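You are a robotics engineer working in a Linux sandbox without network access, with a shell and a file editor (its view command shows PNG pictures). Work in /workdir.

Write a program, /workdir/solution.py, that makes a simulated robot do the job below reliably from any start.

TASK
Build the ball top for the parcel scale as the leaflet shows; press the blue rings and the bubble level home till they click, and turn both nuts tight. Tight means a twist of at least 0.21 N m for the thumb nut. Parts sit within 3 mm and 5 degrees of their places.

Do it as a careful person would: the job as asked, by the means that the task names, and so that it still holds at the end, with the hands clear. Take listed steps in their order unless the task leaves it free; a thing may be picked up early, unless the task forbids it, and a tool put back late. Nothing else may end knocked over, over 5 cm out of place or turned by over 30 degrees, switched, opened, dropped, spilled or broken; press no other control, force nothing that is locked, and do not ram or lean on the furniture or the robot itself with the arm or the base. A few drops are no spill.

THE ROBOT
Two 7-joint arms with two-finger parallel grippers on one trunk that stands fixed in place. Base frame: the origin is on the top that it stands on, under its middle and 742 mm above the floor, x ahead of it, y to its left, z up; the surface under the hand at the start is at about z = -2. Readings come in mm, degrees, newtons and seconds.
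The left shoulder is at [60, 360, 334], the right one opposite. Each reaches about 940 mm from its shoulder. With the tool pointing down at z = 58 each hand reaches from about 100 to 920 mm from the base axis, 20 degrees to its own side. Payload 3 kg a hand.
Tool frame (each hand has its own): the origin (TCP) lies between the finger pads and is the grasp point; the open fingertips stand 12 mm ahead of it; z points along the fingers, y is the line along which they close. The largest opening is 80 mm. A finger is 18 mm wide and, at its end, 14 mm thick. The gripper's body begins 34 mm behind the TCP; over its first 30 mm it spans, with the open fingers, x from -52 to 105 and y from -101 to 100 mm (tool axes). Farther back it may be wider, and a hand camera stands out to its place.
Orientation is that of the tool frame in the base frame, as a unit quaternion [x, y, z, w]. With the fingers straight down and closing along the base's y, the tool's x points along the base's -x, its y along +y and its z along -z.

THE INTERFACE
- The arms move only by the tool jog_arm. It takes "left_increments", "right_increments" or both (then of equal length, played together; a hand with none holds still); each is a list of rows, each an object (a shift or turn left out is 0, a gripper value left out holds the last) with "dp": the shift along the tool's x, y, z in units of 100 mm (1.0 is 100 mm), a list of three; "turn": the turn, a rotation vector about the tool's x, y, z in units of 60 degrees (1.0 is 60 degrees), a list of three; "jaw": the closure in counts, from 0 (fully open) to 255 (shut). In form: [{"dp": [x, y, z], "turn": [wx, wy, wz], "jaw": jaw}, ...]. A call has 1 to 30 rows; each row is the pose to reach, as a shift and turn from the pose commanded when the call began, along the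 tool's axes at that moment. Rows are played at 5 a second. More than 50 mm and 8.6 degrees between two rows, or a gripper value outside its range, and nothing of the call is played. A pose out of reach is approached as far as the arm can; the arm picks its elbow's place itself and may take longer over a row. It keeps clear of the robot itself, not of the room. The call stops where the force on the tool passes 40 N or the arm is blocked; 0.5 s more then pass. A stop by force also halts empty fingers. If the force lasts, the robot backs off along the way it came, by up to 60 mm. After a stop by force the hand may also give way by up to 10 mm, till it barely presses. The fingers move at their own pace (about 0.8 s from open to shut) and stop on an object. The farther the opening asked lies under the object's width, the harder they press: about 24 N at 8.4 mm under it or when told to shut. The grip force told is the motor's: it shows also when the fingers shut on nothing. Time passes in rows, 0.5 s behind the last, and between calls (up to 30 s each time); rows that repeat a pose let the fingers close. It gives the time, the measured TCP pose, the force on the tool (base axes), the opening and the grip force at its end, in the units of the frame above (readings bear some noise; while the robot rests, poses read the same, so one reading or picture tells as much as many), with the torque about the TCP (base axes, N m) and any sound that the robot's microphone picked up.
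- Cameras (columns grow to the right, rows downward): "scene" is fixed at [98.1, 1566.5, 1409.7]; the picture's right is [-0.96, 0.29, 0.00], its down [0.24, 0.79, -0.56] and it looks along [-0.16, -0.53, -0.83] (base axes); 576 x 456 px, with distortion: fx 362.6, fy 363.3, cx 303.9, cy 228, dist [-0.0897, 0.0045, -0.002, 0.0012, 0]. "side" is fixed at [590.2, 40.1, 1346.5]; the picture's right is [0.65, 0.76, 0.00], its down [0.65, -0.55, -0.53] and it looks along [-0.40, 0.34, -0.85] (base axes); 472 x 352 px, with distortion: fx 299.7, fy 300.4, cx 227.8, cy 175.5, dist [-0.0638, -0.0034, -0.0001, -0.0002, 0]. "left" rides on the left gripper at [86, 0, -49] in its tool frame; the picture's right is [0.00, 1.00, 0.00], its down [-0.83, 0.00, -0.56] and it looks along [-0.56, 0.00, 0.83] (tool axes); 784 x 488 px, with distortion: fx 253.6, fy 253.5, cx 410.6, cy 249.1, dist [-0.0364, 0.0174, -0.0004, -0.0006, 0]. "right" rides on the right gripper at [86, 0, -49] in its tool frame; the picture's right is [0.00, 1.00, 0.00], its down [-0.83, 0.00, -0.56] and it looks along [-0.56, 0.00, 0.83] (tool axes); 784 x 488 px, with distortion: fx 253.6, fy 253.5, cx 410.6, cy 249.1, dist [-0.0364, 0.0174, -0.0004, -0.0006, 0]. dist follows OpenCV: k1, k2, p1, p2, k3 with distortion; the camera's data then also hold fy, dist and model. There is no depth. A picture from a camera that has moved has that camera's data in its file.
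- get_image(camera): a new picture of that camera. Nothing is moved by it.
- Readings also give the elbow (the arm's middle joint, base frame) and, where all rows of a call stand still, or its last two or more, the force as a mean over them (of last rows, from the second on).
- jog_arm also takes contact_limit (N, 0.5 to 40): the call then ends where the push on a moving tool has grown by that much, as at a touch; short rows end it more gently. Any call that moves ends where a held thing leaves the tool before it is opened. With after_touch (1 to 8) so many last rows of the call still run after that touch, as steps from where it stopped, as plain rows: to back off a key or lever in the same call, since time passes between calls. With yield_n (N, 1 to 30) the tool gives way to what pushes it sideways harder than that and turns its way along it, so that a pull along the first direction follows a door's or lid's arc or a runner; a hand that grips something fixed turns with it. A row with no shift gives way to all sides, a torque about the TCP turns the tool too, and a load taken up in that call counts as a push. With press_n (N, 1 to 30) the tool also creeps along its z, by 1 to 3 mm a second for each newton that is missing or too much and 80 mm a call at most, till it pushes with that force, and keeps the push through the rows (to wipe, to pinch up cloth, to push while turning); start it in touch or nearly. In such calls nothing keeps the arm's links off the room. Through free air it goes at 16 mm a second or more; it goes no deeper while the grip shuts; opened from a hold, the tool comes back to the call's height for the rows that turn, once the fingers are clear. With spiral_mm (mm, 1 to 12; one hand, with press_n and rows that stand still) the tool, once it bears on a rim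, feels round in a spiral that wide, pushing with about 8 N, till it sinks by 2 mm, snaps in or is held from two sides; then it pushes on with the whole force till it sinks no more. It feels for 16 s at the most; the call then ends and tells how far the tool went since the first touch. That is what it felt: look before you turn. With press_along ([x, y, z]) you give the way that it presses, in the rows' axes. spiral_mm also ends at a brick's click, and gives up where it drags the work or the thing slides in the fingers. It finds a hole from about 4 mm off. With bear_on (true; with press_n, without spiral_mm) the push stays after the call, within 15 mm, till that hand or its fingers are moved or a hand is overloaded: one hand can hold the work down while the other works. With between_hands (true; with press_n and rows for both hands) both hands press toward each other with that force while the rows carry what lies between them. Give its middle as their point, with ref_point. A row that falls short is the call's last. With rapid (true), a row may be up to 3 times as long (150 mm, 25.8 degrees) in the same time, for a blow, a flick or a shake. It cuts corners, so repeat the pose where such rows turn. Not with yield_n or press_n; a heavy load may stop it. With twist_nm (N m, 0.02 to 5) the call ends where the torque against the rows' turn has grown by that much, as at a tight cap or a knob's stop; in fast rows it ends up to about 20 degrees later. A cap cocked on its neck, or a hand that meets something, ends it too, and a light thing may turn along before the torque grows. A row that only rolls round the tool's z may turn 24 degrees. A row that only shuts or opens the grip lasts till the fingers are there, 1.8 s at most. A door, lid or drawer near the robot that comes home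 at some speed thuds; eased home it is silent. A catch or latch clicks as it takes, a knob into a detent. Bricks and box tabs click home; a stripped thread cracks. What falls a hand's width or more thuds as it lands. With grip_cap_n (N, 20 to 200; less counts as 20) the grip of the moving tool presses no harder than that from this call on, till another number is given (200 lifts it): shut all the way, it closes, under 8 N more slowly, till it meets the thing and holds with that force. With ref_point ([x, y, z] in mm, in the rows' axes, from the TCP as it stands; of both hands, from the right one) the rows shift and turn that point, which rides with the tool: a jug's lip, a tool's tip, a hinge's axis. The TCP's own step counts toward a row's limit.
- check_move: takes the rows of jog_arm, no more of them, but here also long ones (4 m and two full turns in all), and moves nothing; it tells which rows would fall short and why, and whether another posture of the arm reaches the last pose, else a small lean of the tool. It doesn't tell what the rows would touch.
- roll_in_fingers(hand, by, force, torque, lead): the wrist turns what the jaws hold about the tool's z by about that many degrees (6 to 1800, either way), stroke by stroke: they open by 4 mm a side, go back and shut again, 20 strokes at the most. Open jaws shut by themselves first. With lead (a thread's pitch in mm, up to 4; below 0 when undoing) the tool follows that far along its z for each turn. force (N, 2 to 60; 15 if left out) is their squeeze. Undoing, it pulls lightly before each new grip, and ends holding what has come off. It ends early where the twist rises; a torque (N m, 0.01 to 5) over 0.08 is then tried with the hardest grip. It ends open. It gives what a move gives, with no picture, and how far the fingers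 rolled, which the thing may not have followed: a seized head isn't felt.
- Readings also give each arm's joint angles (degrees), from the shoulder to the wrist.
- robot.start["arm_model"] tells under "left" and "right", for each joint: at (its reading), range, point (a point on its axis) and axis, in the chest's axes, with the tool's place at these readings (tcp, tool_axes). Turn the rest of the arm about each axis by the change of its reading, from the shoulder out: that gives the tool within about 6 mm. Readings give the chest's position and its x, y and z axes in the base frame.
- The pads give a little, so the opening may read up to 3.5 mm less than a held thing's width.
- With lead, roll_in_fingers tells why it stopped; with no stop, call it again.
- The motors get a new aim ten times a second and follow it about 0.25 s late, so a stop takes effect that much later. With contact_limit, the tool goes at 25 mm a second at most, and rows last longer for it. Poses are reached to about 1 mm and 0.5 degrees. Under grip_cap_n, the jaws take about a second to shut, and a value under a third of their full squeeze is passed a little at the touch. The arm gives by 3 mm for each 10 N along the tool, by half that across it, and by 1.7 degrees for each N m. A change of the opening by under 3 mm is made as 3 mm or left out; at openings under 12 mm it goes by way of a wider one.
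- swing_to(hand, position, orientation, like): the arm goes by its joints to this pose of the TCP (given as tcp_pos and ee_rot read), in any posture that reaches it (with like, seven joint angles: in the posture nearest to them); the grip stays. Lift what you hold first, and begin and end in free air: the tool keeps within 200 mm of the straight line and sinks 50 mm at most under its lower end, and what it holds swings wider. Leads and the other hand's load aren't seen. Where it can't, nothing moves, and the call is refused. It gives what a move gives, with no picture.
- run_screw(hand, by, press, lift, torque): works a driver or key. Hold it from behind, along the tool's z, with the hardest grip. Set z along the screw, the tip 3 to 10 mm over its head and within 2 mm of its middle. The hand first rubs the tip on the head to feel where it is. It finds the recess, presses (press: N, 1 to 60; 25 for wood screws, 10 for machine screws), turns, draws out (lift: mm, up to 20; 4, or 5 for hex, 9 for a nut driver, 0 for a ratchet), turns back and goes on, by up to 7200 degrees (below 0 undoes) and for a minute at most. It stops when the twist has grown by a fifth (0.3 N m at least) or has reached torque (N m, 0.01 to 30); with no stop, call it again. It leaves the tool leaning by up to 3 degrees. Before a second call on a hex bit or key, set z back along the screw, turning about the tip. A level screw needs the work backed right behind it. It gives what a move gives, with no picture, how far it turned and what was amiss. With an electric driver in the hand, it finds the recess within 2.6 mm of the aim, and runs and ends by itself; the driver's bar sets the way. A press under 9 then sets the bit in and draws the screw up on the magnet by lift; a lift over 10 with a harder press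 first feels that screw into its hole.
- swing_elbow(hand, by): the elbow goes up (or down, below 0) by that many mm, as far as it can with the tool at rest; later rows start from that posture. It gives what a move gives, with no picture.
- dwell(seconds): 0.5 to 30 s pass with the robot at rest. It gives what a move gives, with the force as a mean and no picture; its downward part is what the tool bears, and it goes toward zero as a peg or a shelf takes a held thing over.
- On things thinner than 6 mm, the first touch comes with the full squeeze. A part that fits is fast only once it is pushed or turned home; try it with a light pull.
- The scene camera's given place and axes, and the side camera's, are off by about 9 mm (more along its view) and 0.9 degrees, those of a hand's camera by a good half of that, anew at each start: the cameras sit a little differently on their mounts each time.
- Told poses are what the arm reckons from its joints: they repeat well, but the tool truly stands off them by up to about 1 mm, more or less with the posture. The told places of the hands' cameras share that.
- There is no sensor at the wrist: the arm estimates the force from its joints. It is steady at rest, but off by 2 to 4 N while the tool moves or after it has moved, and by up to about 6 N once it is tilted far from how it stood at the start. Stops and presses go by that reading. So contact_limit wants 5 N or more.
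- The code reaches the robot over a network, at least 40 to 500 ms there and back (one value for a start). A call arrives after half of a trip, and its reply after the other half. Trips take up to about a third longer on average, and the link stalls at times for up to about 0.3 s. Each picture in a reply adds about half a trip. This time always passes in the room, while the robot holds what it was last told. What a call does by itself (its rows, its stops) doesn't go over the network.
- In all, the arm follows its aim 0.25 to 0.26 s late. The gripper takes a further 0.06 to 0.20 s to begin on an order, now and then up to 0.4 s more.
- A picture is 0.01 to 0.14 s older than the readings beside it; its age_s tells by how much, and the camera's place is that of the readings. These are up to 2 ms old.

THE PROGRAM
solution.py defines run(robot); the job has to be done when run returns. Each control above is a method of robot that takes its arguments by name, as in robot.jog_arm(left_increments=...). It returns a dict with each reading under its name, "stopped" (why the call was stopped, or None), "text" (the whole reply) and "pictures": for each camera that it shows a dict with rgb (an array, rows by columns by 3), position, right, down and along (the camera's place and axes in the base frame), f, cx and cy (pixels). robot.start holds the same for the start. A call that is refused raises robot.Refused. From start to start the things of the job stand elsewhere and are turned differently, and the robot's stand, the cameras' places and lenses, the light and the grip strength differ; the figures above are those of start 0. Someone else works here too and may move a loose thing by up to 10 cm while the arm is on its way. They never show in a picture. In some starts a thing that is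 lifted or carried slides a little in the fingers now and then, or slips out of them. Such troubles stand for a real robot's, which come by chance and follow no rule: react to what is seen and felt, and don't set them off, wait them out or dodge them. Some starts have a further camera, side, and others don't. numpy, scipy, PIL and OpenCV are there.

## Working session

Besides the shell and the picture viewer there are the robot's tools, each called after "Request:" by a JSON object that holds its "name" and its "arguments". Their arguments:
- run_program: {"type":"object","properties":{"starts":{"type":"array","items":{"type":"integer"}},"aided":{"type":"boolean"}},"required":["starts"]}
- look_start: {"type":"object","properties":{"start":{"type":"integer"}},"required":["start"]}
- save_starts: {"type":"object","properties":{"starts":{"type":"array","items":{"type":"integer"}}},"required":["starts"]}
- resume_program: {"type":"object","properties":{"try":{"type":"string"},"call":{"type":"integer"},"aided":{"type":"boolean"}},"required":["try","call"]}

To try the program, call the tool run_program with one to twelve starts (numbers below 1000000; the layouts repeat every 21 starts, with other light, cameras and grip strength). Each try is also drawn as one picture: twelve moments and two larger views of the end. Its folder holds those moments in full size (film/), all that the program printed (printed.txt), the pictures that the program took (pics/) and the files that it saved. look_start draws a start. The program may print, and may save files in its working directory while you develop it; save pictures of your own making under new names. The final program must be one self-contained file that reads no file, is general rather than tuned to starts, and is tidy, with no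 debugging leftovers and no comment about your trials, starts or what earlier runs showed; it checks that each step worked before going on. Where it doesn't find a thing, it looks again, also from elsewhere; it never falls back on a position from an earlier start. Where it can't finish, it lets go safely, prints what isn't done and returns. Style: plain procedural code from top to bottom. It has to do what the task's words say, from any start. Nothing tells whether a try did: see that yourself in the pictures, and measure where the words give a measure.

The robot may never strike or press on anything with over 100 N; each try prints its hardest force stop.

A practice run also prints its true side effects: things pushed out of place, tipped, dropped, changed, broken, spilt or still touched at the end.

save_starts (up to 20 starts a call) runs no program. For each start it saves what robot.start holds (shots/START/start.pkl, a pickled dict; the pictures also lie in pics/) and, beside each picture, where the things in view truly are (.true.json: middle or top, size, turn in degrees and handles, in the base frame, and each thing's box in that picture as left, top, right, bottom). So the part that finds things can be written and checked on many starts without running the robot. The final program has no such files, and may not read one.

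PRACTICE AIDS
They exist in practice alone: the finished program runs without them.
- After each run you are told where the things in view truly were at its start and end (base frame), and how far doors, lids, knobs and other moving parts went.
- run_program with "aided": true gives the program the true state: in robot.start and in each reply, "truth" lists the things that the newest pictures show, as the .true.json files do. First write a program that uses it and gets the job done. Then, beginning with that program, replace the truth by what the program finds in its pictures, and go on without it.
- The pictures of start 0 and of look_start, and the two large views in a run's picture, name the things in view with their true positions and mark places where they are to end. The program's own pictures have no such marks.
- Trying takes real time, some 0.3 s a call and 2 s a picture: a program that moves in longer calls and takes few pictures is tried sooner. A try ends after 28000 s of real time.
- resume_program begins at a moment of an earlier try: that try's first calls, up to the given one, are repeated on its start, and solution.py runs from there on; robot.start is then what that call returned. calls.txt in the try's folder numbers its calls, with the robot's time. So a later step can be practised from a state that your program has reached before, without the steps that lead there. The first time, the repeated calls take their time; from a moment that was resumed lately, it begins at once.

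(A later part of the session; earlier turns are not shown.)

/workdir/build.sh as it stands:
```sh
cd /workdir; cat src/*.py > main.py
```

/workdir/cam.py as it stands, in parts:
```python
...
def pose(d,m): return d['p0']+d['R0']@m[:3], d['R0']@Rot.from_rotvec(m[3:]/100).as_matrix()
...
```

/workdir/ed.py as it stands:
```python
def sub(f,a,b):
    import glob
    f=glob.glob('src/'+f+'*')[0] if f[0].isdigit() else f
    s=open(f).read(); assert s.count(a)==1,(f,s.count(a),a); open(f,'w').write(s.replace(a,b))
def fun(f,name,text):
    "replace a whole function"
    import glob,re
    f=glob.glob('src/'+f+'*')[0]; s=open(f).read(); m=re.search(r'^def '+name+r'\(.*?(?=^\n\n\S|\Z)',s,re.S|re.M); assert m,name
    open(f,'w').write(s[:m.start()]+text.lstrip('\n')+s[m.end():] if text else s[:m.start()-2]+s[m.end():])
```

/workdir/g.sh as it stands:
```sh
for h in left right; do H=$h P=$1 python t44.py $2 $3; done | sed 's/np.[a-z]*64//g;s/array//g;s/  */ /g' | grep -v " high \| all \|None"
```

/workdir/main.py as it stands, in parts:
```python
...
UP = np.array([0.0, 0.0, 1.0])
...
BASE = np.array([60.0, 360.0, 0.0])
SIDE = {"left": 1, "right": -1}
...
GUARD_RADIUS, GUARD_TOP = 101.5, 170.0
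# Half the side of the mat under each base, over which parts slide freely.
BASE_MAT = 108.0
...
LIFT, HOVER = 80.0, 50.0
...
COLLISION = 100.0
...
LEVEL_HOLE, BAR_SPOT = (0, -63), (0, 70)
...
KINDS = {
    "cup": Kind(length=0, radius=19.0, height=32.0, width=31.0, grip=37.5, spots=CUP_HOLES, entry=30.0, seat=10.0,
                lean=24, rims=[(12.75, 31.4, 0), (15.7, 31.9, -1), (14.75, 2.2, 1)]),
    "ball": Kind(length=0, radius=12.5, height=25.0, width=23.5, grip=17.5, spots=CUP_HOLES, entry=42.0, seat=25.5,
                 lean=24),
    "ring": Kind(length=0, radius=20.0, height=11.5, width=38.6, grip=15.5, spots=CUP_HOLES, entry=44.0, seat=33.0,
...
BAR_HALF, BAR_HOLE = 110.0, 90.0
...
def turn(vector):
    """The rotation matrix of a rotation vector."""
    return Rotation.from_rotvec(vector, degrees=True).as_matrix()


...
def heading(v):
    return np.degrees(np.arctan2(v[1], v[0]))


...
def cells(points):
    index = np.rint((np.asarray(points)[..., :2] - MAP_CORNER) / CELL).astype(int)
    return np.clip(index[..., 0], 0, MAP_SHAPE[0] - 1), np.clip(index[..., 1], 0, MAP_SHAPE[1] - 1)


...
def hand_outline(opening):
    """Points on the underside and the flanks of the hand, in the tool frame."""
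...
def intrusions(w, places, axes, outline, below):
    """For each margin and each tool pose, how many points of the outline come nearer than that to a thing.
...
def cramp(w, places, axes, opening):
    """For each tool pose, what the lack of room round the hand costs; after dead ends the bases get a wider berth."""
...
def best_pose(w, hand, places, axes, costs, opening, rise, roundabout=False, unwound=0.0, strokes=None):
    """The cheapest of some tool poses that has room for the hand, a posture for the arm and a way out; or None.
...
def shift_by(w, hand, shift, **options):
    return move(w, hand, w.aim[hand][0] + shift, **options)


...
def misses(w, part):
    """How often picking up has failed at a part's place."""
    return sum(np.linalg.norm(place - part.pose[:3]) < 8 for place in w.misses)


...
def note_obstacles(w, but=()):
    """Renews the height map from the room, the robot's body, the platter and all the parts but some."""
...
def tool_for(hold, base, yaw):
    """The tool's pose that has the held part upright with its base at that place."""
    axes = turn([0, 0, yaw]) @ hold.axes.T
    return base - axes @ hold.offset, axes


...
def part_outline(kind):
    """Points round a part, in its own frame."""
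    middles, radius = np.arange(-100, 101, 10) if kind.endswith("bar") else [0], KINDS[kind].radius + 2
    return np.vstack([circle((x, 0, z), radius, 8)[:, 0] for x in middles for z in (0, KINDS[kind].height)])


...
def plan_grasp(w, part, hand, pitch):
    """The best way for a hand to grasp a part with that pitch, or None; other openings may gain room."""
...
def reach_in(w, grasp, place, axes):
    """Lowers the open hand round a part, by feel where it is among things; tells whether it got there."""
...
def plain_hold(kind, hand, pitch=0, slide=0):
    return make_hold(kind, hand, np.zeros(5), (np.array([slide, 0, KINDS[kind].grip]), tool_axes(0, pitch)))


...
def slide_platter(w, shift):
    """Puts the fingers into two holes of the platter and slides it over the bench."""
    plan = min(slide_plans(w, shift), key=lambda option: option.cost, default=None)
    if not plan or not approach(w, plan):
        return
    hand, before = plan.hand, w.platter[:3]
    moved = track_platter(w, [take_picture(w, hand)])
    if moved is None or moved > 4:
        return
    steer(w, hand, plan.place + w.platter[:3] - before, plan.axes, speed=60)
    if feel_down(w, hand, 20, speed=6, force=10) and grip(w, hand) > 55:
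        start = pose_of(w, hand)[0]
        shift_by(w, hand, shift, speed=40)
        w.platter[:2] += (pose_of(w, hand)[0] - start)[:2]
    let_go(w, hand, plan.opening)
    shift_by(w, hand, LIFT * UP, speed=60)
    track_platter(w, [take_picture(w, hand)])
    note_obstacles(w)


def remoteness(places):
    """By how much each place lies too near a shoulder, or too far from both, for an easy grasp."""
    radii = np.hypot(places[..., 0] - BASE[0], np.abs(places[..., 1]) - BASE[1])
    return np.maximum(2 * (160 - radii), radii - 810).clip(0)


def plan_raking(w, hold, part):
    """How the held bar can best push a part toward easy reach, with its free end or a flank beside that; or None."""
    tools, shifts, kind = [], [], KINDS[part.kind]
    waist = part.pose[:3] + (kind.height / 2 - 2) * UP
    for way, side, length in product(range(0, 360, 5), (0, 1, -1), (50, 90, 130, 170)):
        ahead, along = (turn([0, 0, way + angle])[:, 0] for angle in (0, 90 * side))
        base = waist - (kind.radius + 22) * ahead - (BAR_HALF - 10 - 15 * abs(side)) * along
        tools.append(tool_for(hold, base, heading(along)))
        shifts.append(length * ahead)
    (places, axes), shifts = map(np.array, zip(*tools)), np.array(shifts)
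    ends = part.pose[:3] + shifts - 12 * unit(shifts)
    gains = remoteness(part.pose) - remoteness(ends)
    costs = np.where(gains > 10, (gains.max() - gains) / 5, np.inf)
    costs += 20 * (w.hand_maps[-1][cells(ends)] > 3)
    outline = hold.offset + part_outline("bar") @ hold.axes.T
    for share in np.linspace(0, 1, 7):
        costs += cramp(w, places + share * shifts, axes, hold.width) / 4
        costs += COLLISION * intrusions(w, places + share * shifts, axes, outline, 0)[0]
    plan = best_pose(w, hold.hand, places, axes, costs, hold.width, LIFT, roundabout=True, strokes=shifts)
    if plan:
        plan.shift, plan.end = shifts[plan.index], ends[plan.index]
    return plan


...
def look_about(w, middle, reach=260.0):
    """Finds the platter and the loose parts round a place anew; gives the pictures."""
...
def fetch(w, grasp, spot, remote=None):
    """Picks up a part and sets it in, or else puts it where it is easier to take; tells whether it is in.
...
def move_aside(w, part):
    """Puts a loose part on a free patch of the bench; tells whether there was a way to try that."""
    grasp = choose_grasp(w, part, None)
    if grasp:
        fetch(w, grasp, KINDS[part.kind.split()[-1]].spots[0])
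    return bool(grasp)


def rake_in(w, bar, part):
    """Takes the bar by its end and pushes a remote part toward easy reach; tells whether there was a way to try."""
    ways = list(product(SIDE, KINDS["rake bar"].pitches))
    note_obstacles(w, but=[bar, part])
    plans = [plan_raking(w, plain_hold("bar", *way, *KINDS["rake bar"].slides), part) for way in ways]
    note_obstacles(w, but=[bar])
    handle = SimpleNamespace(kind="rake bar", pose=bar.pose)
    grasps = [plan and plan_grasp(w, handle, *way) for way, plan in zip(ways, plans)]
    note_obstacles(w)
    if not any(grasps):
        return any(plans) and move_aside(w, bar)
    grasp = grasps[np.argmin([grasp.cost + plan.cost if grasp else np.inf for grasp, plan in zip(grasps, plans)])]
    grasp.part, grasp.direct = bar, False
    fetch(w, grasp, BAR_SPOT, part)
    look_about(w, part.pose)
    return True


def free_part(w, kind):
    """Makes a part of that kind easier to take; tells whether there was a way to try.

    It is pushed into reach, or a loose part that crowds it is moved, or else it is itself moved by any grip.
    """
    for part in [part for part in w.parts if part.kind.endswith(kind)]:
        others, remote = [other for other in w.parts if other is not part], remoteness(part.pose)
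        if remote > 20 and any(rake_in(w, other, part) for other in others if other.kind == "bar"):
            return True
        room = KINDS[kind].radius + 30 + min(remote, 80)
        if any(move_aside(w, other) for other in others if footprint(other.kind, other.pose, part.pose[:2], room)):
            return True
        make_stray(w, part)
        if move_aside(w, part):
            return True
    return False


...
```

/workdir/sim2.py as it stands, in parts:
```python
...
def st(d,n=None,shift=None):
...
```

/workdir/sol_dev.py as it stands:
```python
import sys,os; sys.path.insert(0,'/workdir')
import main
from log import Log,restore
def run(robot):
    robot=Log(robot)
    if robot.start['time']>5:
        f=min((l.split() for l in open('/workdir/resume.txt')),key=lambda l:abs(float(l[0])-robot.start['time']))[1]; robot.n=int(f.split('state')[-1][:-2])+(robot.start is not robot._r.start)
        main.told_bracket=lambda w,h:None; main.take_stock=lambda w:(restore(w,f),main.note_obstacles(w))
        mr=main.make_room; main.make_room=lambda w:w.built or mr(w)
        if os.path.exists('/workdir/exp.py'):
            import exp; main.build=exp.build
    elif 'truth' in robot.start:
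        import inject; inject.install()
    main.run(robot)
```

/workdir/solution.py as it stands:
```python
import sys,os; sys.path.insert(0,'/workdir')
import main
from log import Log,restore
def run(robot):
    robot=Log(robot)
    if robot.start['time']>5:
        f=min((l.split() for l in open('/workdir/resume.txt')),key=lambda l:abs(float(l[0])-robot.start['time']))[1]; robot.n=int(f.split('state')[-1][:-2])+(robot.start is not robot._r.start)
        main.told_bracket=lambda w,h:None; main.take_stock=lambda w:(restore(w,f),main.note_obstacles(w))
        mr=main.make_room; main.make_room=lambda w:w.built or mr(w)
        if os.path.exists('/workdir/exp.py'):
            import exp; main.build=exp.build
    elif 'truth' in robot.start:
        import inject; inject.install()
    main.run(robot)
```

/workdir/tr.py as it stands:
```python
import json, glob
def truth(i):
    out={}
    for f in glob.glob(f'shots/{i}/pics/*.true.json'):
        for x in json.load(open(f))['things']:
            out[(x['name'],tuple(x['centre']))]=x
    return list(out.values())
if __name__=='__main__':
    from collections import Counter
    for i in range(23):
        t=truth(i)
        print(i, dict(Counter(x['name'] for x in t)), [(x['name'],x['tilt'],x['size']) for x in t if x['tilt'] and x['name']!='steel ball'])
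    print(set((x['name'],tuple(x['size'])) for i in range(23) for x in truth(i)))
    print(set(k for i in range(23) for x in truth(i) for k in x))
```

View /workdir/v/a.png

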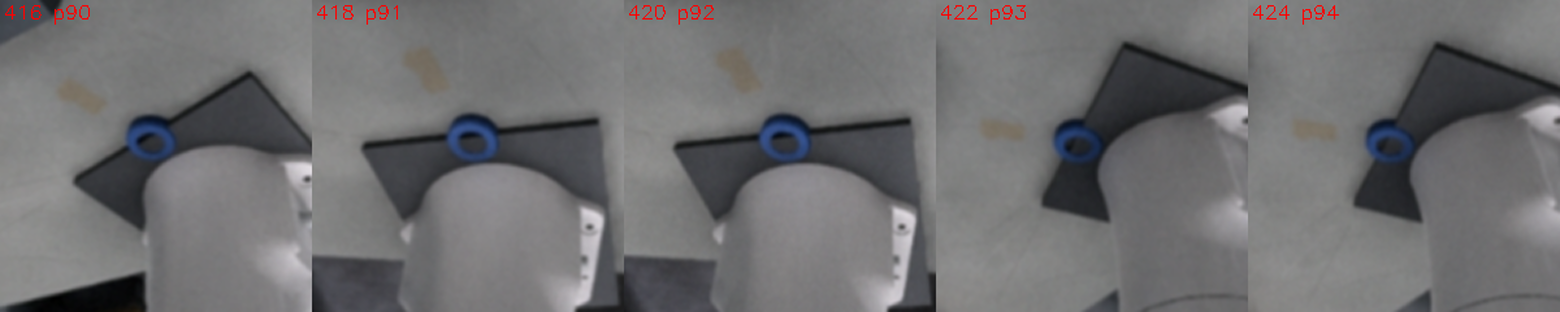

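```bash
cd /workdir && grep -n "SHIFT" runs/059_start8/log.txt | head -12; grep -n "STOP\|stopped" runs/059_start8/log.txt | grep -v "changed by as much" | head -6 | cut -c1-260; python - <<'E'
from tr import truth
for x in truth(8): print(x['name'],x['centre'],x.get('yaw',x.get('turn')),x['size'])
E
```

```text
67:SHIFT [40. 60.] [('level', array([288., 180.]))] [117.  14.]
86:SHIFT [40. 60.] [] [117.  14.]
108:SHIFT [40. 60.] [('cup', array([174., 248.]))] [111.   8.]
131:SHIFT [40. 60.] [] [111.   8.]
147:SHIFT [40. 60.] [] [110.   7.]
160:SHIFT [30. 50.] [] [99. 21.]
173:SHIFT [30. 40.] [] [88. 16.]
186:SHIFT [0. 0.] [] [72. 72.]
103:97 159s/309 jog_a r [276.5  76.8  19.8] F [ 4  3 -2] Mz 0.23 op 63.8 q [ 62  28   2 137  -2  16 -40]  stopped in row 3 (right hand): F passed its limit at 47 N (the readings are from after the stop); cp is now th
142:130 242s/390 jog_a r [276.8  77.8  21. ] F [ 1 -2  1] Mz 0.24 op 63.8 q [ 62  28   2 137  -2  16 -41]  stopped in row 3 (right hand): F passed its limit at 40 N (the readings are from after the stop); cp is now th
155:140 260s/408 jog_a r [279.9  83.1  20.4] F [2 2 1] Mz 0.25 op 63.8 q [ 64  28   0 135   1  17 -45]  stopped in row 4 (right hand): F passed its limit at 40 N (the readings are from after the stop); cp is now th
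168:150 284s/433 jog_a r [282.7  89.5  19.3] F [2 2 0] Mz 0.31 op 63.8 q [ 62  29   1 134  -2  18 -45]  stopped in row 4 (right hand): F passed its limit at 46 N (the readings are from after the stop); cp is now th
181:160 307s/455 jog_a r [288.   96.7  18.6] F [4 7 0] Mz 0.17 op 63.8 q [ 61  30   2 132  -3  18 -45]  stopped in row 4 (right hand): F passed its limit at 40 N (the readings are from after the stop); cp is now th
215:183 345s/494 jog_a l press=4 spira=3 [322.9  42.7  38.7] F [-1 -1  2] Mz -0.12 op 31.0 q [ 48  18   2 152  -5  10  -2]  the left tool went since the first touch: [-0.2, 0.3, -18.1] stopped in row 8 (left hand): it sank and bears again, or is held from two 
ball top platter [229.0, 52.0, 25.0] 168.0 [240.0, 170.0, 67.0]
ball cup [229.0, 397.0, 7.0] -3.0 [38.0, 38.0, 32.0]
steel ball [475.0, -133.0, 4.0] -101.0 [25.0, 25.0, 25.0]
ball cup [174.0, 249.0, 7.0] -24.0 [38.0, 38.0, 32.0]
steel ball [393.0, 205.0, 4.0] 44.0 [25.0, 25.0, 25.0]
ball cup [277.0, 235.0, 7.0] -102.0 [38.0, 38.0, 32.0]
steel ball [422.0, -17.0, 10.0] 86.0 [25.0, 25.0, 25.0]
ball cup [186.0, 326.0, 7.0] -130.0 [38.0, 38.0, 32.0]
steel ball [582.0, -197.0, 4.0] -168.0 [25.0, 25.0, 25.0]
ball cup [314.0, 341.0, 7.0] -18.0 [38.0, 38.0, 32.0]
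steel ball [232.0, -128.0, 4.0] -126.0 [25.0, 25.0, 25.0]
stop bar [471.0, 246.0, 4.0] -103.0 [220.0, 20.0, 26.0]
retaining ring [343.0, -230.0, -3.0] -180.0 [40.0, 40.0, 12.0]
retaining ring [178.0, -216.0, -3.0] -121.0 [40.0, 40.0, 12.0]
retaining ring [13.0, -164.0, -3.0] 28.0 [40.0, 40.0, 12.0]
retaining ring [108.0, -88.0, -3.0] 173.0 [40.0, 40.0, 12.0]
```

```bash
cd /workdir && grep -n "STEP\|RAKE\|FAILED" runs/059_start149/log.txt | sed -e 's/np.[a-z]*64//g' | head -12 | cut -c1-220; python - <<'E'
from tr import truth
for x in truth(1052): print(x['name'],x['centre'],x.get('yaw',x.get('turn')))
E
```

```text
60:STEP cup (-80, 20) [429.4 770.4  -4.5] left 0.3 True 50.0 pitch 0 [  0   0  38   0 130] 0 [(5), (5)] [ 0.  0. 80.]
92:STEP cup (80, 20) [491.7 872.1  -5.4] left 0.2 True 50.0 pitch 0 [ 0  0 38  0 20] 0 [(5), (5)] [ 0.  0. 80.]
123:STEP cup (0, -8) [560.3 854.2  -5.2] left 0.2 True 50.0 pitch 0 [  0   0  38   0 310] 0 [(5), (5)] [ 0.  0. 80.]
134:FAILED
149:STEP cup (0, -8) [727.7 813.9  -5. ] left 4.6 True 50.0 pitch -12 [ 0  1 39  0 70] 0 [(4), (5)] [ 0.  0. 80.]
179:STEP cup (-80, -52) [639.4 864.3  -4.8] left 0.4 True 50.0 pitch 0 [  0   0  38   0 350] 0 [(4), (5)] [ 0.  0. 80.]
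211:STEP bar (0, 70) [860.3 778.1  -4.4] left 22.6 False 32.0 pitch -33 [-100    2   25    0    0] 0 [(3), (1)] [ 0.  0. 80.]
220:FAILED
251:STEP bar (0, 70) [860.7 778.1  -5. ] left 23.2 False 32.0 pitch -33 [-100    3   25    0    0] 0 [(3), (1)] [ 0.  0. 80.]
261:FAILED
296:STEP bar (0, 70) [861.2 779.2  -5.1] left 21.8 False 32.0 pitch -33 [-96   2  31   0   0] 0 [(3), (2)] [ 0.  0. 80.]
306:FAILED
ball top platter [628.0, 664.0, 29.0] -123.0
ball cup [758.0, 937.0, 12.0] 50.0
steel ball [773.0, 568.0, 8.0] -81.0
ball cup [491.0, 875.0, 12.0] 155.0
steel ball [548.0, 404.0, 8.0] -153.0
ball cup [732.0, 814.0, 12.0] 94.0
steel ball [644.0, 270.0, 8.0] 86.0
ball cup [561.0, 855.0, 12.0] 90.0
steel ball [678.0, 852.0, 8.0] -129.0
ball cup [430.0, 771.0, 12.0] 61.0
steel ball [642.0, 431.0, 14.0] 58.0
stop bar [861.0, 778.0, 9.0] -123.0
retaining ring [378.0, 664.0, 1.0] -25.0
retaining ring [593.0, 355.0, 1.0] 90.0
retaining ring [435.0, 542.0, 1.0] 52.0
retaining ring [524.0, 500.0, 1.0] -28.0
```

```bash
cd /workdir && sed -n 96,108p runs/059_start8/log.txt | cut -c1-420; sed -n 138,146p runs/059_start8/log.txt | cut -c1-200; grep -n -A14 "SHIFT .* \[\] " runs/052_start138/log.txt runs/053_start14[456]/log.txt runs/044_start110/log.txt | grep "op 6[34]" | cut -c1-220 | head
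```

```text
91 149s/302 jog_a r [231.6  37.5 175.1] F [ 1 -1  0] Mz -0.02 op 77.0 q [ 62  -2   5 147  -3  39 -28] 
92 151s/303 swing r [274.9  72.8  90. ] F [ 0 -1 -1] Mz 0.03 op 77.0 q [ 62  16   2 140  -1  24 -42] dq 2
93 pic 31 right
   platter 1.0 [-0.3  0.5  0.5  0. ]
94 152s/304 jog_a r [274.6  73.   40.9] F [ 2 -1 -1] Mz -0.06 op 77.0 q [ 62  24   2 139  -2  17 -42] 
95 156s/306 jog_a r conta=10 [274.2  72.5  20.9] F [ 1  0 -2] Mz 0.04 op 77.0 q [ 62  27   2 138  -2  14 -41] 
96 158s/308 jog_a r [274.2  72.5  21. ] F [ 1  0 -2] Mz -0.65 op 64.5 q [ 62  27   1 138  -2  14 -40] 
97 159s/309 jog_a r [276.5  76.8  19.8] F [ 4  3 -2] Mz 0.23 op 63.8 q [ 62  28   2 137  -2  16 -40]  stopped in row 3 (right hand): F passed its limit at 47 N (the readings are from after the stop); cp is now th
98 160s/310 jog_a r [275.6  75.8  20. ] F [ 0  1 -2] Mz 0.04 op 77.0 q [ 62  28   1 137  -3  16 -40] 
99 162s/311 jog_a r [275.7  75.6  99.5] F [ 0 -1  0] Mz -0.04 op 77.0 q [ 61  15   3 140  -2  26 -41] 
100 pic 32 right
   platter 1.0 [ 0.1 -1.4  0.2  1.1]
SHIFT [40. 60.] [('cup', array([174., 248.]))] [111.   8.]
   platter 1.0 [-0.2 -0.3 -0.2 -0. ]
127 235s/385 jog_a r [275.7  76.2  40.5] F [ 1  0 -1] Mz 0.0 op 77.0 q [ 61  24   2 138  -2  17 -43] 
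128 239s/387 jog_a r conta=10 [276.   76.1  21.2] F [ 0 -1  0] Mz 0.13 op 77.0 q [ 61  27   2 138  -3  15 -42] 
129 241s/389 jog_a r [276.3  76.1  21.3] F [0 0 5] Mz -0.56 op 64.5 q [ 62  27   2 138  -2  15 -41] 
130 242s/390 jog_a r [276.8  77.8  21. ] F [ 1 -2  1] Mz 0.24 op 63.8 q [ 62  28   2 137  -2  16 -41]  stopped in row 3 (right hand): F passed its limit at 40 N (the readings are from after the stop);
131 243s/391 jog_a r [276.8  77.8  21. ] F [ 1 -1 -1] Mz 0.09 op 77.0 q [ 62  28   2 137  -2  16 -41] 
132 245s/391 jog_a r [276.1  77.1 100.6] F [ 0  1 -1] Mz -0.07 op 77.0 q [ 60  15   3 140  -2  26 -42] 
133 pic 35 right
   platter 0.99 [-0.2 -1.2  0.   0.5]
```

```bash
cd /workdir && sed -n 211,220p runs/059_start149/log.txt | cut -c1-220; grep STEP runs/059_start149/log.txt | sed -e 's/np.[a-z]*64//g' | tail -8 | cut -c1-160
```

```text
STEP bar (0, 70) [860.3 778.1  -4.4] left 22.6 False 32.0 pitch -33 [-100    2   25    0    0] 0 [np.int64(3), np.int64(1)] [ 0.  0. 80.]
154 262s/385 jog_a l [627.  759.8 111.4] F [ 2 -2  1] Mz 0.07 op 32.4 q [-33  41  -3  93   2  46  41] 
155 264s/386 swing l [804.9 695.1 100.3] F [-1 -3  3] Mz 0.12 op 32.4 q [ -4  60 -26  77   0  22  44] dq 0
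156 pic 46 left
   seen again bar 0.88 0.81 [ 0.4  0.2 -0.4 -0.  -0. ]
157 265s/388 jog_a l [805.1 695.5  55.1] F [ 0 -1  2] Mz 0.11 op 32.4 q [ -4  65 -26  74   1  20  46] 
158 266s/388 jog_a l [805.1 695.4  47.9] F [ 1 -2  3] Mz 0.45 op 32.4 q [ -4  66 -26  73   1  19  46] 
159 268s/390 jog_a l conta=6 [804.9 695.4  41. ] F [ 2 -1  2] Mz 0.3 op 32.4 q [ -4  67 -26  72   1  20  46]  stopped in row 5 (left hand): F changed by as much as was asked; cp now lies on the row's line, as far along a
160 269s/391 jog_a l [804.2 695.2  99.7] F [ 1 -2  2] Mz 0.17 op 32.4 q [ -3  60 -27  77   0  21  45] 
FAILED
STEP bar (0, 70) [860.7 778.3  -4.8] left 22.4 False 32.0 pitch -24 [-98   2  29   0   0] 0 [(1), (2)] [ 0.  0. 80.]
STEP bar (0, 70) [860.7 778.4  -4.6] left 17.9 False 32.0 pitch -24 [-99   2  29   0   0] 0 [(4), (2)] [ 0.  0. 80.]
STEP bar (0, 70) [860.5 778.3  -4.7] left 18.1 False 32.0 pitch -24 [-98   2  29   0   0] 0 [(4), (2)] [ 0.  0. 80.]
STEP bar (0, 70) [860.5 778.   -5. ] left 22.8 False 32.0 pitch -24 [-98   2  29   0   0] 0 [(1), (2)] [ 0.  0. 80.]
STEP bar (0, 70) [861.  778.4  -4.8] left 17.7 False 32.0 pitch -24 [-99   2  29   0   0] 0 [(4), (2)] [ 0.  0. 80.]
STEP bar (0, 70) [860.5 778.1  -4.9] left 22.7 False 32.0 pitch -24 [-98   2  29   0   0] 0 [(1), (2)] [ 0.  0. 80.]
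STEP bar (0, 70) [860.7 778.1  -5. ] left 22.5 False 32.0 pitch -24 [-99   3  28   1   0] 0 [(1), (2)] [ 0.  0. 80.]
STEP bar (0, 70) [860.5 778.5  -4.9] left 22.3 False 32.0 pitch -24 [-99   2  29   0   0] 0 [(1), (2)] [ 0.  0. 80.]
```

```bash
cd /workdir && grep -n "guard_depth" src/*.py | cut -c1-170; grep -n -A6 "^def misses\|^def missing" src/*.py | cut -c1-170; cat t97.py; cat sim2.py | head -40
```

```text
src/20_planning.py:141:def guard_depth(places, axes, opening):
src/20_planning.py:151:    depth = guard_depth(places, axes, opening) + 2 * min(sum(map(len, w.dead_ends.values())), 3)
src/70_pick.py:241:        near = reach_in(w, grasp, backward[guard_depth(backward, axes, grasp.opening).clip(-1).argmin()], axes)
src/60_parts.py:223:def misses(w, part):
src/60_parts.py-224-    """How often picking up has failed at a part's place."""
src/60_parts.py-225-    return sum(np.linalg.norm(place - part.pose[:3]) < 8 for place in w.misses)
src/60_parts.py-226-
src/60_parts.py-227-
src/60_parts.py:228:def missing(w, kind):
src/60_parts.py-229-    """How many parts of a kind are neither built in nor surely located."""
src/60_parts.py-230-    sure = [part for part in w.parts if misses(w, part) < 2]
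src/60_parts.py-231-    return max(len(KINDS[kind].spots) - sum(part.kind.endswith(kind) for part in sure + w.built), 0)
src/60_parts.py-232-
src/60_parts.py-233-
src/60_parts.py-234-def free_cells(w, points):
from sim2 import *
import main
bp=main.best_pose
def spy(w,hand,places,axes,costs,*a,**k):
    o=np.argsort(costs)[:3]; r=np.linalg.norm(places[:,:2]-shoulder(hand)[:2],axis=1)
    print('  cands',(costs<100).sum(),((costs<100)&(r<800)).sum(),[(*np.unravel_index(i,(72,3,4)),round(costs[i]),round(r[i])) for i in o].__repr__().replace('np.int64',''))
    return bp(w,hand,places,axes,costs,*a,**k)

for d,n in (('053_start148',9999),('053_start149',9999)):
    w=st(d,n); part=max(w.parts,key=lambda p:remoteness(p.pose)*(p.kind!='bar')); print(d,part.kind,part.pose,remoteness(part.pose)); note_obstacles(w,but=[part]+[p for p in w.parts if p.kind=='bar'])
    for pitch,h in product((0,-24,-33),SIDE):
        t=time.time(); p=plan_raking(w,plain_hold('bar',h,pitch,-100),part); print(h,pitch,round(time.time()-t,1),p and (p.place,p.shift,p.cost,p.joints))
"""sim2.py RUN [state n] [dx,dy]: dry run from a saved state"""
from sim import *
main.in_place=lambda w,k,s,v:bool(v)
def st(d,n=None,shift=None):
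    d='runs/'+d; n0=min(int(f.split('state')[-1][:-2]) for f in glob.glob(d+'/state*.z')); w=state(d,n or n0); w.robot=Fake(w); w.mount['right'][:]=1
    if '148' in d and '053' in d: w.parts.append(SimpleNamespace(kind='ring',pose=np.array([154.5,360,w.bench,0,0]),score=1)); w.room[np.linalg.norm(map_points()-[155,360],axis=2)<28]=0
    w.room[(np.abs(map_points()-[60,360]).max(2)<108)&(w.room<20)]=0
    if shift is not None:
        k=np.rint(np.array(shift)/3).astype(int); s=3.*k
        for q in [w.platter]+[p.pose for p in w.parts]: q[:2]+=s
        w.room,w.tall=(cv2.warpAffine(a,np.float32([[1,0,k[1]],[0,1,k[0]]]),a.shape[::-1],borderMode=cv2.BORDER_REPLICATE) for a in (w.room,w.tall)); w.wall=w.wall[0],w.wall[1]+w.wall[0]@s; w.front+=w.wall[0]@s
    note_obstacles(w); return w
if __name__=='__main__':
    a=sys.argv[1:]+[None,None]; w=st(a[0],a[1] and int(a[1]),a[2] and eval(a[2])); t=time.time()
    try: build(w); r='OK'
    except Unfinished as e: r=f'UNFINISHED {e} {[(p.kind,p.pose[:2].round()) for p in w.parts if p.kind.split()[-1] in str(e)]}'
    print(f'{time.time()-t:.0f}s',', '.join(w.robot.out),r,flush=True)
```

```bash
cd /workdir && cp -r src src_bak10 && python - <<'E'
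from ed import *
fun('20','guard_depth','''
def guard_depth(places, axes, outline):
    """For each tool pose, how far an outline reaches into the zone that the robot keeps free round its bases."""
    x, y, z = (places[:, None] + outline @ np.swapaxes(axes, -1, -2)).T
    return GUARD_RADIUS - np.where(z < GUARD_TOP, np.hypot(x - BASE[0], np.abs(y) - BASE[1]), np.inf).min(0)
''')
sub('20','depth = guard_depth(places, axes, opening) + 2','depth = guard_depth(places, axes, hand_outline(opening)) + 2')
sub('70','''        near = reach_in(w, grasp, backward[guard_depth(backward, axes, grasp.opening).clip(-1).argmin()], axes)
''','''        depths = guard_depth(backward, axes, hand_outline(grasp.opening))
        near = reach_in(w, grasp, backward[depths.clip(-1).argmin()], axes)
''')
fun('85','plan_raking','''
def plan_raking(w, hold, part):
    """How the held bar can best push a part toward easy reach, with its free end or a flank beside that; or None."""
    strokes, kind = [], KINDS[part.kind]
    waist = part.pose[:3] + (kind.height / 2 - 4) * UP
    for way, side, run_up, length in product(range(0, 360, 5), (0, 1, -1), (12, 70), (40, 80, 120, 160)):
        ahead, along = (turn([0, 0, way + angle])[:, 0] for angle in (0, 90 * side))
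        base = waist - (kind.radius + 10 + run_up) * ahead - (BAR_HALF - 10 - 15 * abs(side)) * along
        strokes.append((*tool_for(hold, base, heading(along)), (run_up + length) * ahead, length * ahead))
    places, axes, shifts, pushes = map(np.array, zip(*strokes))
    ends, outline = part.pose[:3] + pushes, hold.offset + part_outline("bar") @ hold.axes.T
    gains = remoteness(part.pose) - remoteness(ends)
    costs = np.where((gains > 10) & (guard_depth(places, axes, outline) < -10), (gains.max() - gains) / 5, np.inf)
    costs += 20 * (w.hand_maps[-1][cells(ends)] > 3) + np.linalg.norm(shifts, axis=1) / 200
    for share in np.linspace(0, 1, 7):
        costs += cramp(w, places + share * shifts, axes, hold.width) / 4
        costs += COLLISION * intrusions(w, places + share * shifts, axes, outline, 0)[0]
    plan = best_pose(w, hold.hand, places, axes, costs, hold.width, LIFT, roundabout=True, strokes=shifts)
    if plan:
        plan.shift, plan.end = shifts[plan.index], ends[plan.index]
    return plan
''')
sub('85','shift_by(w, hand, shift, speed=40)','shift_by(w, hand, shift, speed=25)')
fun('90','rake_in','''
def rake_in(w, bar, part):
    """Takes the bar by its end and pushes a remote part toward easy reach; tells whether there was a way to try.

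    A bar whose end is hard to get at is first put on a free patch.
    """
    ways = list(product(SIDE, KINDS["rake bar"].pitches))
    note_obstacles(w, but=[bar, part])
    plans = [plan_raking(w, plain_hold("bar", *way, *KINDS["rake bar"].slides), part) for way in ways]
    note_obstacles(w, but=[bar])
    handle = SimpleNamespace(kind="rake bar", pose=bar.pose)
    grasps = [plan and plan_grasp(w, handle, *way) for way, plan in zip(ways, plans)]
    note_obstacles(w)
    grasp = grasps[np.argmin([grasp.cost + plan.cost if grasp else np.inf for grasp, plan in zip(grasps, plans)])]
    if not grasp or grasp.cost > 12 or misses(w, bar):
        return any(plans) and move_aside(w, bar)
    grasp.part, grasp.direct = bar, False
    w.misses.append(part.pose[:3].copy())
    fetch(w, grasp, BAR_SPOT, part)
    look_about(w, part.pose)
    return True
''')
sub('90','''        if remote > 20 and any(rake_in(w, other, part) for other in others if other.kind == "bar"):
''','''        if remote > 20 and misses(w, part) < 2 and any(rake_in(w, bar, part) for bar in others if bar.kind == "bar"):
''')
sub('00','# Half the side of the mat under each base, over which parts slide freely.','# Half the side of the flat plate under each base.')
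E
sh build.sh; (timeout 500 python t97.py > /tmp/t97.txt 2>&1 &) ; timeout 550 python sim2.py 053_start149 2>&1 | tail -3 | cut -c1-900; cat /tmp/t97.txt | cut -c1-200
```

```text
73s SHIFT [0. 0.] [] [0. 0.], c, c, c, c, level[650 923]l c14 p-12 RELAY o32 [ 0  0 27  0 50] r55 [ 0  0 80], bar[860 778]l c25 p12 RELAY o32 [ 96  -1  24   0 180] r43 [ 0  0 80], b, RAKE (array([568.97, 960.59,  29.13]), array([  8.02, -91.65,   0.  ]), np.float64(11.412081283458141), array([ 0.,  0., 80.])), c, b, b, b, b, b, r, r, r, r, r, l, b, n, n OK
053_start148 ring [154.5  360.    -8.78   0.     0.  ] 131.0
left 0 0.4 None
right 0 0.4 None
left -24 0.4 None
right -24 0.4 None
left -33 0.4 None
right -33 0.4 None
053_start149 cup [756.84 935.87  -4.87   0.     0.  ] 94.00063746857518
left 0 0.4 None
right 0 0.4 None
left -24 0.4 None
right -24 0.4 None
left -33 0.4 None
right -33 0.3 None
```

```bash
cd /workdir && cat > t98.py <<'E'
from sim2 import *
import main
bp=main.best_pose
def spy(w,hand,places,axes,costs,*a,**k):
    o=np.argsort(costs)[:4]
    print('  cands',np.isfinite(costs).sum(),(costs<100).sum(),[(*np.unravel_index(i,(72,3,2,4)),round(min(costs[i],9999))) for i in o].__repr__().replace('np.int64',''))
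    return bp(w,hand,places,axes,costs,*a,**k)
main.best_pose=spy
for d,n in (('059_start148',392),('059_start1072',9999)):
    w=st(d,n); part=max(w.parts,key=lambda p:remoteness(p.pose)*(p.kind!='bar')); print(d,w.platter,part.kind,part.pose,remoteness(part.pose),[(p.kind,p.pose[:2].round()) for p in w.parts]); note_obstacles(w,but=[part]+[p for p in w.parts if p.kind=='bar'])
    for pitch,h in product((0,-24,-33),['left']):
        t=time.time(); p=plan_raking(w,plain_hold('bar',h,pitch,-100),part); print(h,pitch,round(time.time()-t,1),p and (p.place,p.shift,p.cost,p.joints))
E
python t98.py
```

```text
059_start148 [380.95 423.74  21.03 259.37   0.  ] ring [154.45 360.48  -8.33   0.08  -0.  ] 131.09728366740137 [('bar', array([615., 625.])), ('ring', array([154., 360.])), ('level', array([463., 592.])), ('nut', array([314., 139.])), ('nut', array([414., 141.]))]
  cands 158 0 [((56), (0), (1), (1), 9999), ((55), (0), (1), (1), 9999), ((54), (0), (1), (1), 9999), ((18), (0), (1), (1), 9999)]
left 0 0.4 None
  cands 158 0 [((55), (0), (1), (2), 9999), ((54), (0), (1), (2), 9999), ((53), (0), (1), (2), 9999), ((19), (0), (1), (2), 9999)]
left -24 0.4 None
  cands 158 0 [((55), (0), (1), (2), 9999), ((54), (0), (1), (2), 9999), ((53), (0), (1), (2), 9999), ((52), (0), (1), (2), 9999)]
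left -33 0.4 None
059_start1072 [381.8  424.81  20.79 259.49   0.  ] ring [155.9  361.23  -9.64  -0.01  -0.  ] 128.18972087219095 [('bar', array([616., 627.])), ('ring', array([156., 361.])), ('level', array([463., 593.])), ('nut', array([416., 142.])), ('nut', array([316., 139.]))]
  cands 153 0 [((52), (0), (1), (2), 9999), ((56), (0), (1), (1), 9999), ((51), (0), (1), (2), 9999), ((55), (0), (1), (1), 9999)]
left 0 0.4 None
  cands 153 0 [((55), (0), (1), (2), 9999), ((54), (0), (1), (2), 9999), ((53), (0), (1), (2), 9999), ((52), (0), (1), (2), 9999)]
left -24 0.4 None
  cands 153 0 [((55), (0), (1), (2), 9999), ((54), (0), (1), (2), 9999), ((53), (0), (1), (2), 9999), ((52), (0), (1), (2), 9999)]
left -33 0.4 None
```

```bash
cd /workdir && grep -n -A16 "^def note_obstacles" src/*.py | cut -d- -f3- | cut -c1-150; python - <<'E'
from ed import *
sub('85','intrusions(w, places + share * shifts, axes, outline, 0)[0]','intrusions(w, places + share * shifts + 3 * UP, axes, outline, 0)[0]')
E
sh build.sh; python t98.py
```

```text
src/60_parts.py:300:def note_obstacles(w, but=()):
    """Renews the height map from the room, the robot's body, the platter and all the parts but some."""
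    loose = [part for part in w.parts if all(part is not other for other in but)]
    heights, points = np.maximum(w.room, work_heights(w, loose)).clip(2.5), map_points()
    for x, y, length, width, rounding, top in BODY_BLOCKS:
        heights[np.linalg.norm((np.abs(points - [x, y]) - [length, width]).clip(0), axis=2) < rounding] = top - w.bench
    set_obstacles(w, heights)
059_start148 [380.95 423.74  21.03 259.37   0.  ] ring [154.45 360.48  -8.33   0.08  -0.  ] 131.09728366740137 [('bar', array([615., 625.])), ('ring', array([154., 360.])), ('level', array([463., 592.])), ('nut', array([314., 139.])), ('nut', array([414., 141.]))]
  cands 158 25 [((56), (0), (1), (1), 11), ((55), (0), (1), (1), 13), ((54), (0), (1), (1), 15), ((18), (0), (1), (1), 16)]
left 0 1.7 (array([180.6 , 659.34,  15.42]), array([ -13.07, -149.43,    0.  ]), np.float64(24.949794479593074), array([-111.05,    7.62,   43.96,  156.1 ,  -16.33,   19.11, -146.87]))
  cands 158 29 [((55), (0), (1), (2), 2), ((54), (0), (1), (2), 4), ((53), (0), (1), (2), 7), ((19), (0), (1), (2), 8)]
left -24 1.4 (array([128.3 , 659.34,  15.42]), array([   9.59, -109.58,    0.  ]), np.float64(22.738902517288277), array([ -79.29,    1.6 ,   -0.26,  157.05,    8.84,   44.92, -172.11]))
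  cands 158 29 [((55), (0), (1), (2), 2), ((54), (0), (1), (2), 5), ((53), (0), (1), (2), 7), ((52), (0), (1), (2), 10)]
left -33 1.6 (array([128.3 , 659.34,  15.42]), array([  13.07, -149.43,    0.  ]), np.float64(14.857893109625131), array([ -74.22,    6.49,   -6.41,  150.76,   10.22,   55.45, -174.06]))
059_start1072 [381.8  424.81  20.79 259.49   0.  ] ring [155.9  361.23  -9.64  -0.01  -0.  ] 128.18972087219095 [('bar', array([616., 627.])), ('ring', array([156., 361.])), ('level', array([463., 593.])), ('nut', array([416., 142.])), ('nut', array([316., 139.]))]
  cands 153 28 [((52), (0), (1), (2), 10), ((56), (0), (1), (1), 11), ((51), (0), (1), (2), 12), ((55), (0), (1), (1), 13)]
left 0 1.8 (array([182.04, 660.09,  14.11]), array([ -13.07, -149.43,    0.  ]), np.float64(28.113248438325325), array([ -14.3 ,   19.41,  -73.29,  156.52, -132.15,  -25.42,  -46.58]))
  cands 153 32 [((55), (0), (1), (2), 2), ((54), (0), (1), (2), 4), ((53), (0), (1), (2), 7), ((52), (0), (1), (2), 9)]
left -24 1.4 (array([103.8 , 656.67,  14.11]), array([  19.1 , -108.33,    0.  ]), np.float64(21.16169048402127), array([ -74.33,    0.95,   -9.7 ,  158.34,    9.43,   44.3 , -172.19]))
  cands 153 31 [((55), (0), (1), (2), 2), ((54), (0), (1), (2), 5), ((53), (0), (1), (2), 7), ((52), (0), (1), (2), 10)]
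left -33 1.5 (array([129.75, 660.09,  14.11]), array([  13.07, -149.43,    0.  ]), np.float64(14.551139664530183), array([ -80.57,    6.78,   -0.02,  150.6 ,    9.51,   55.16, -173.31]))
```

```bash
cd /workdir; cp sol_dev.py solution.py; ls exp.py 2>/dev/null
```

```text
(no output)
```

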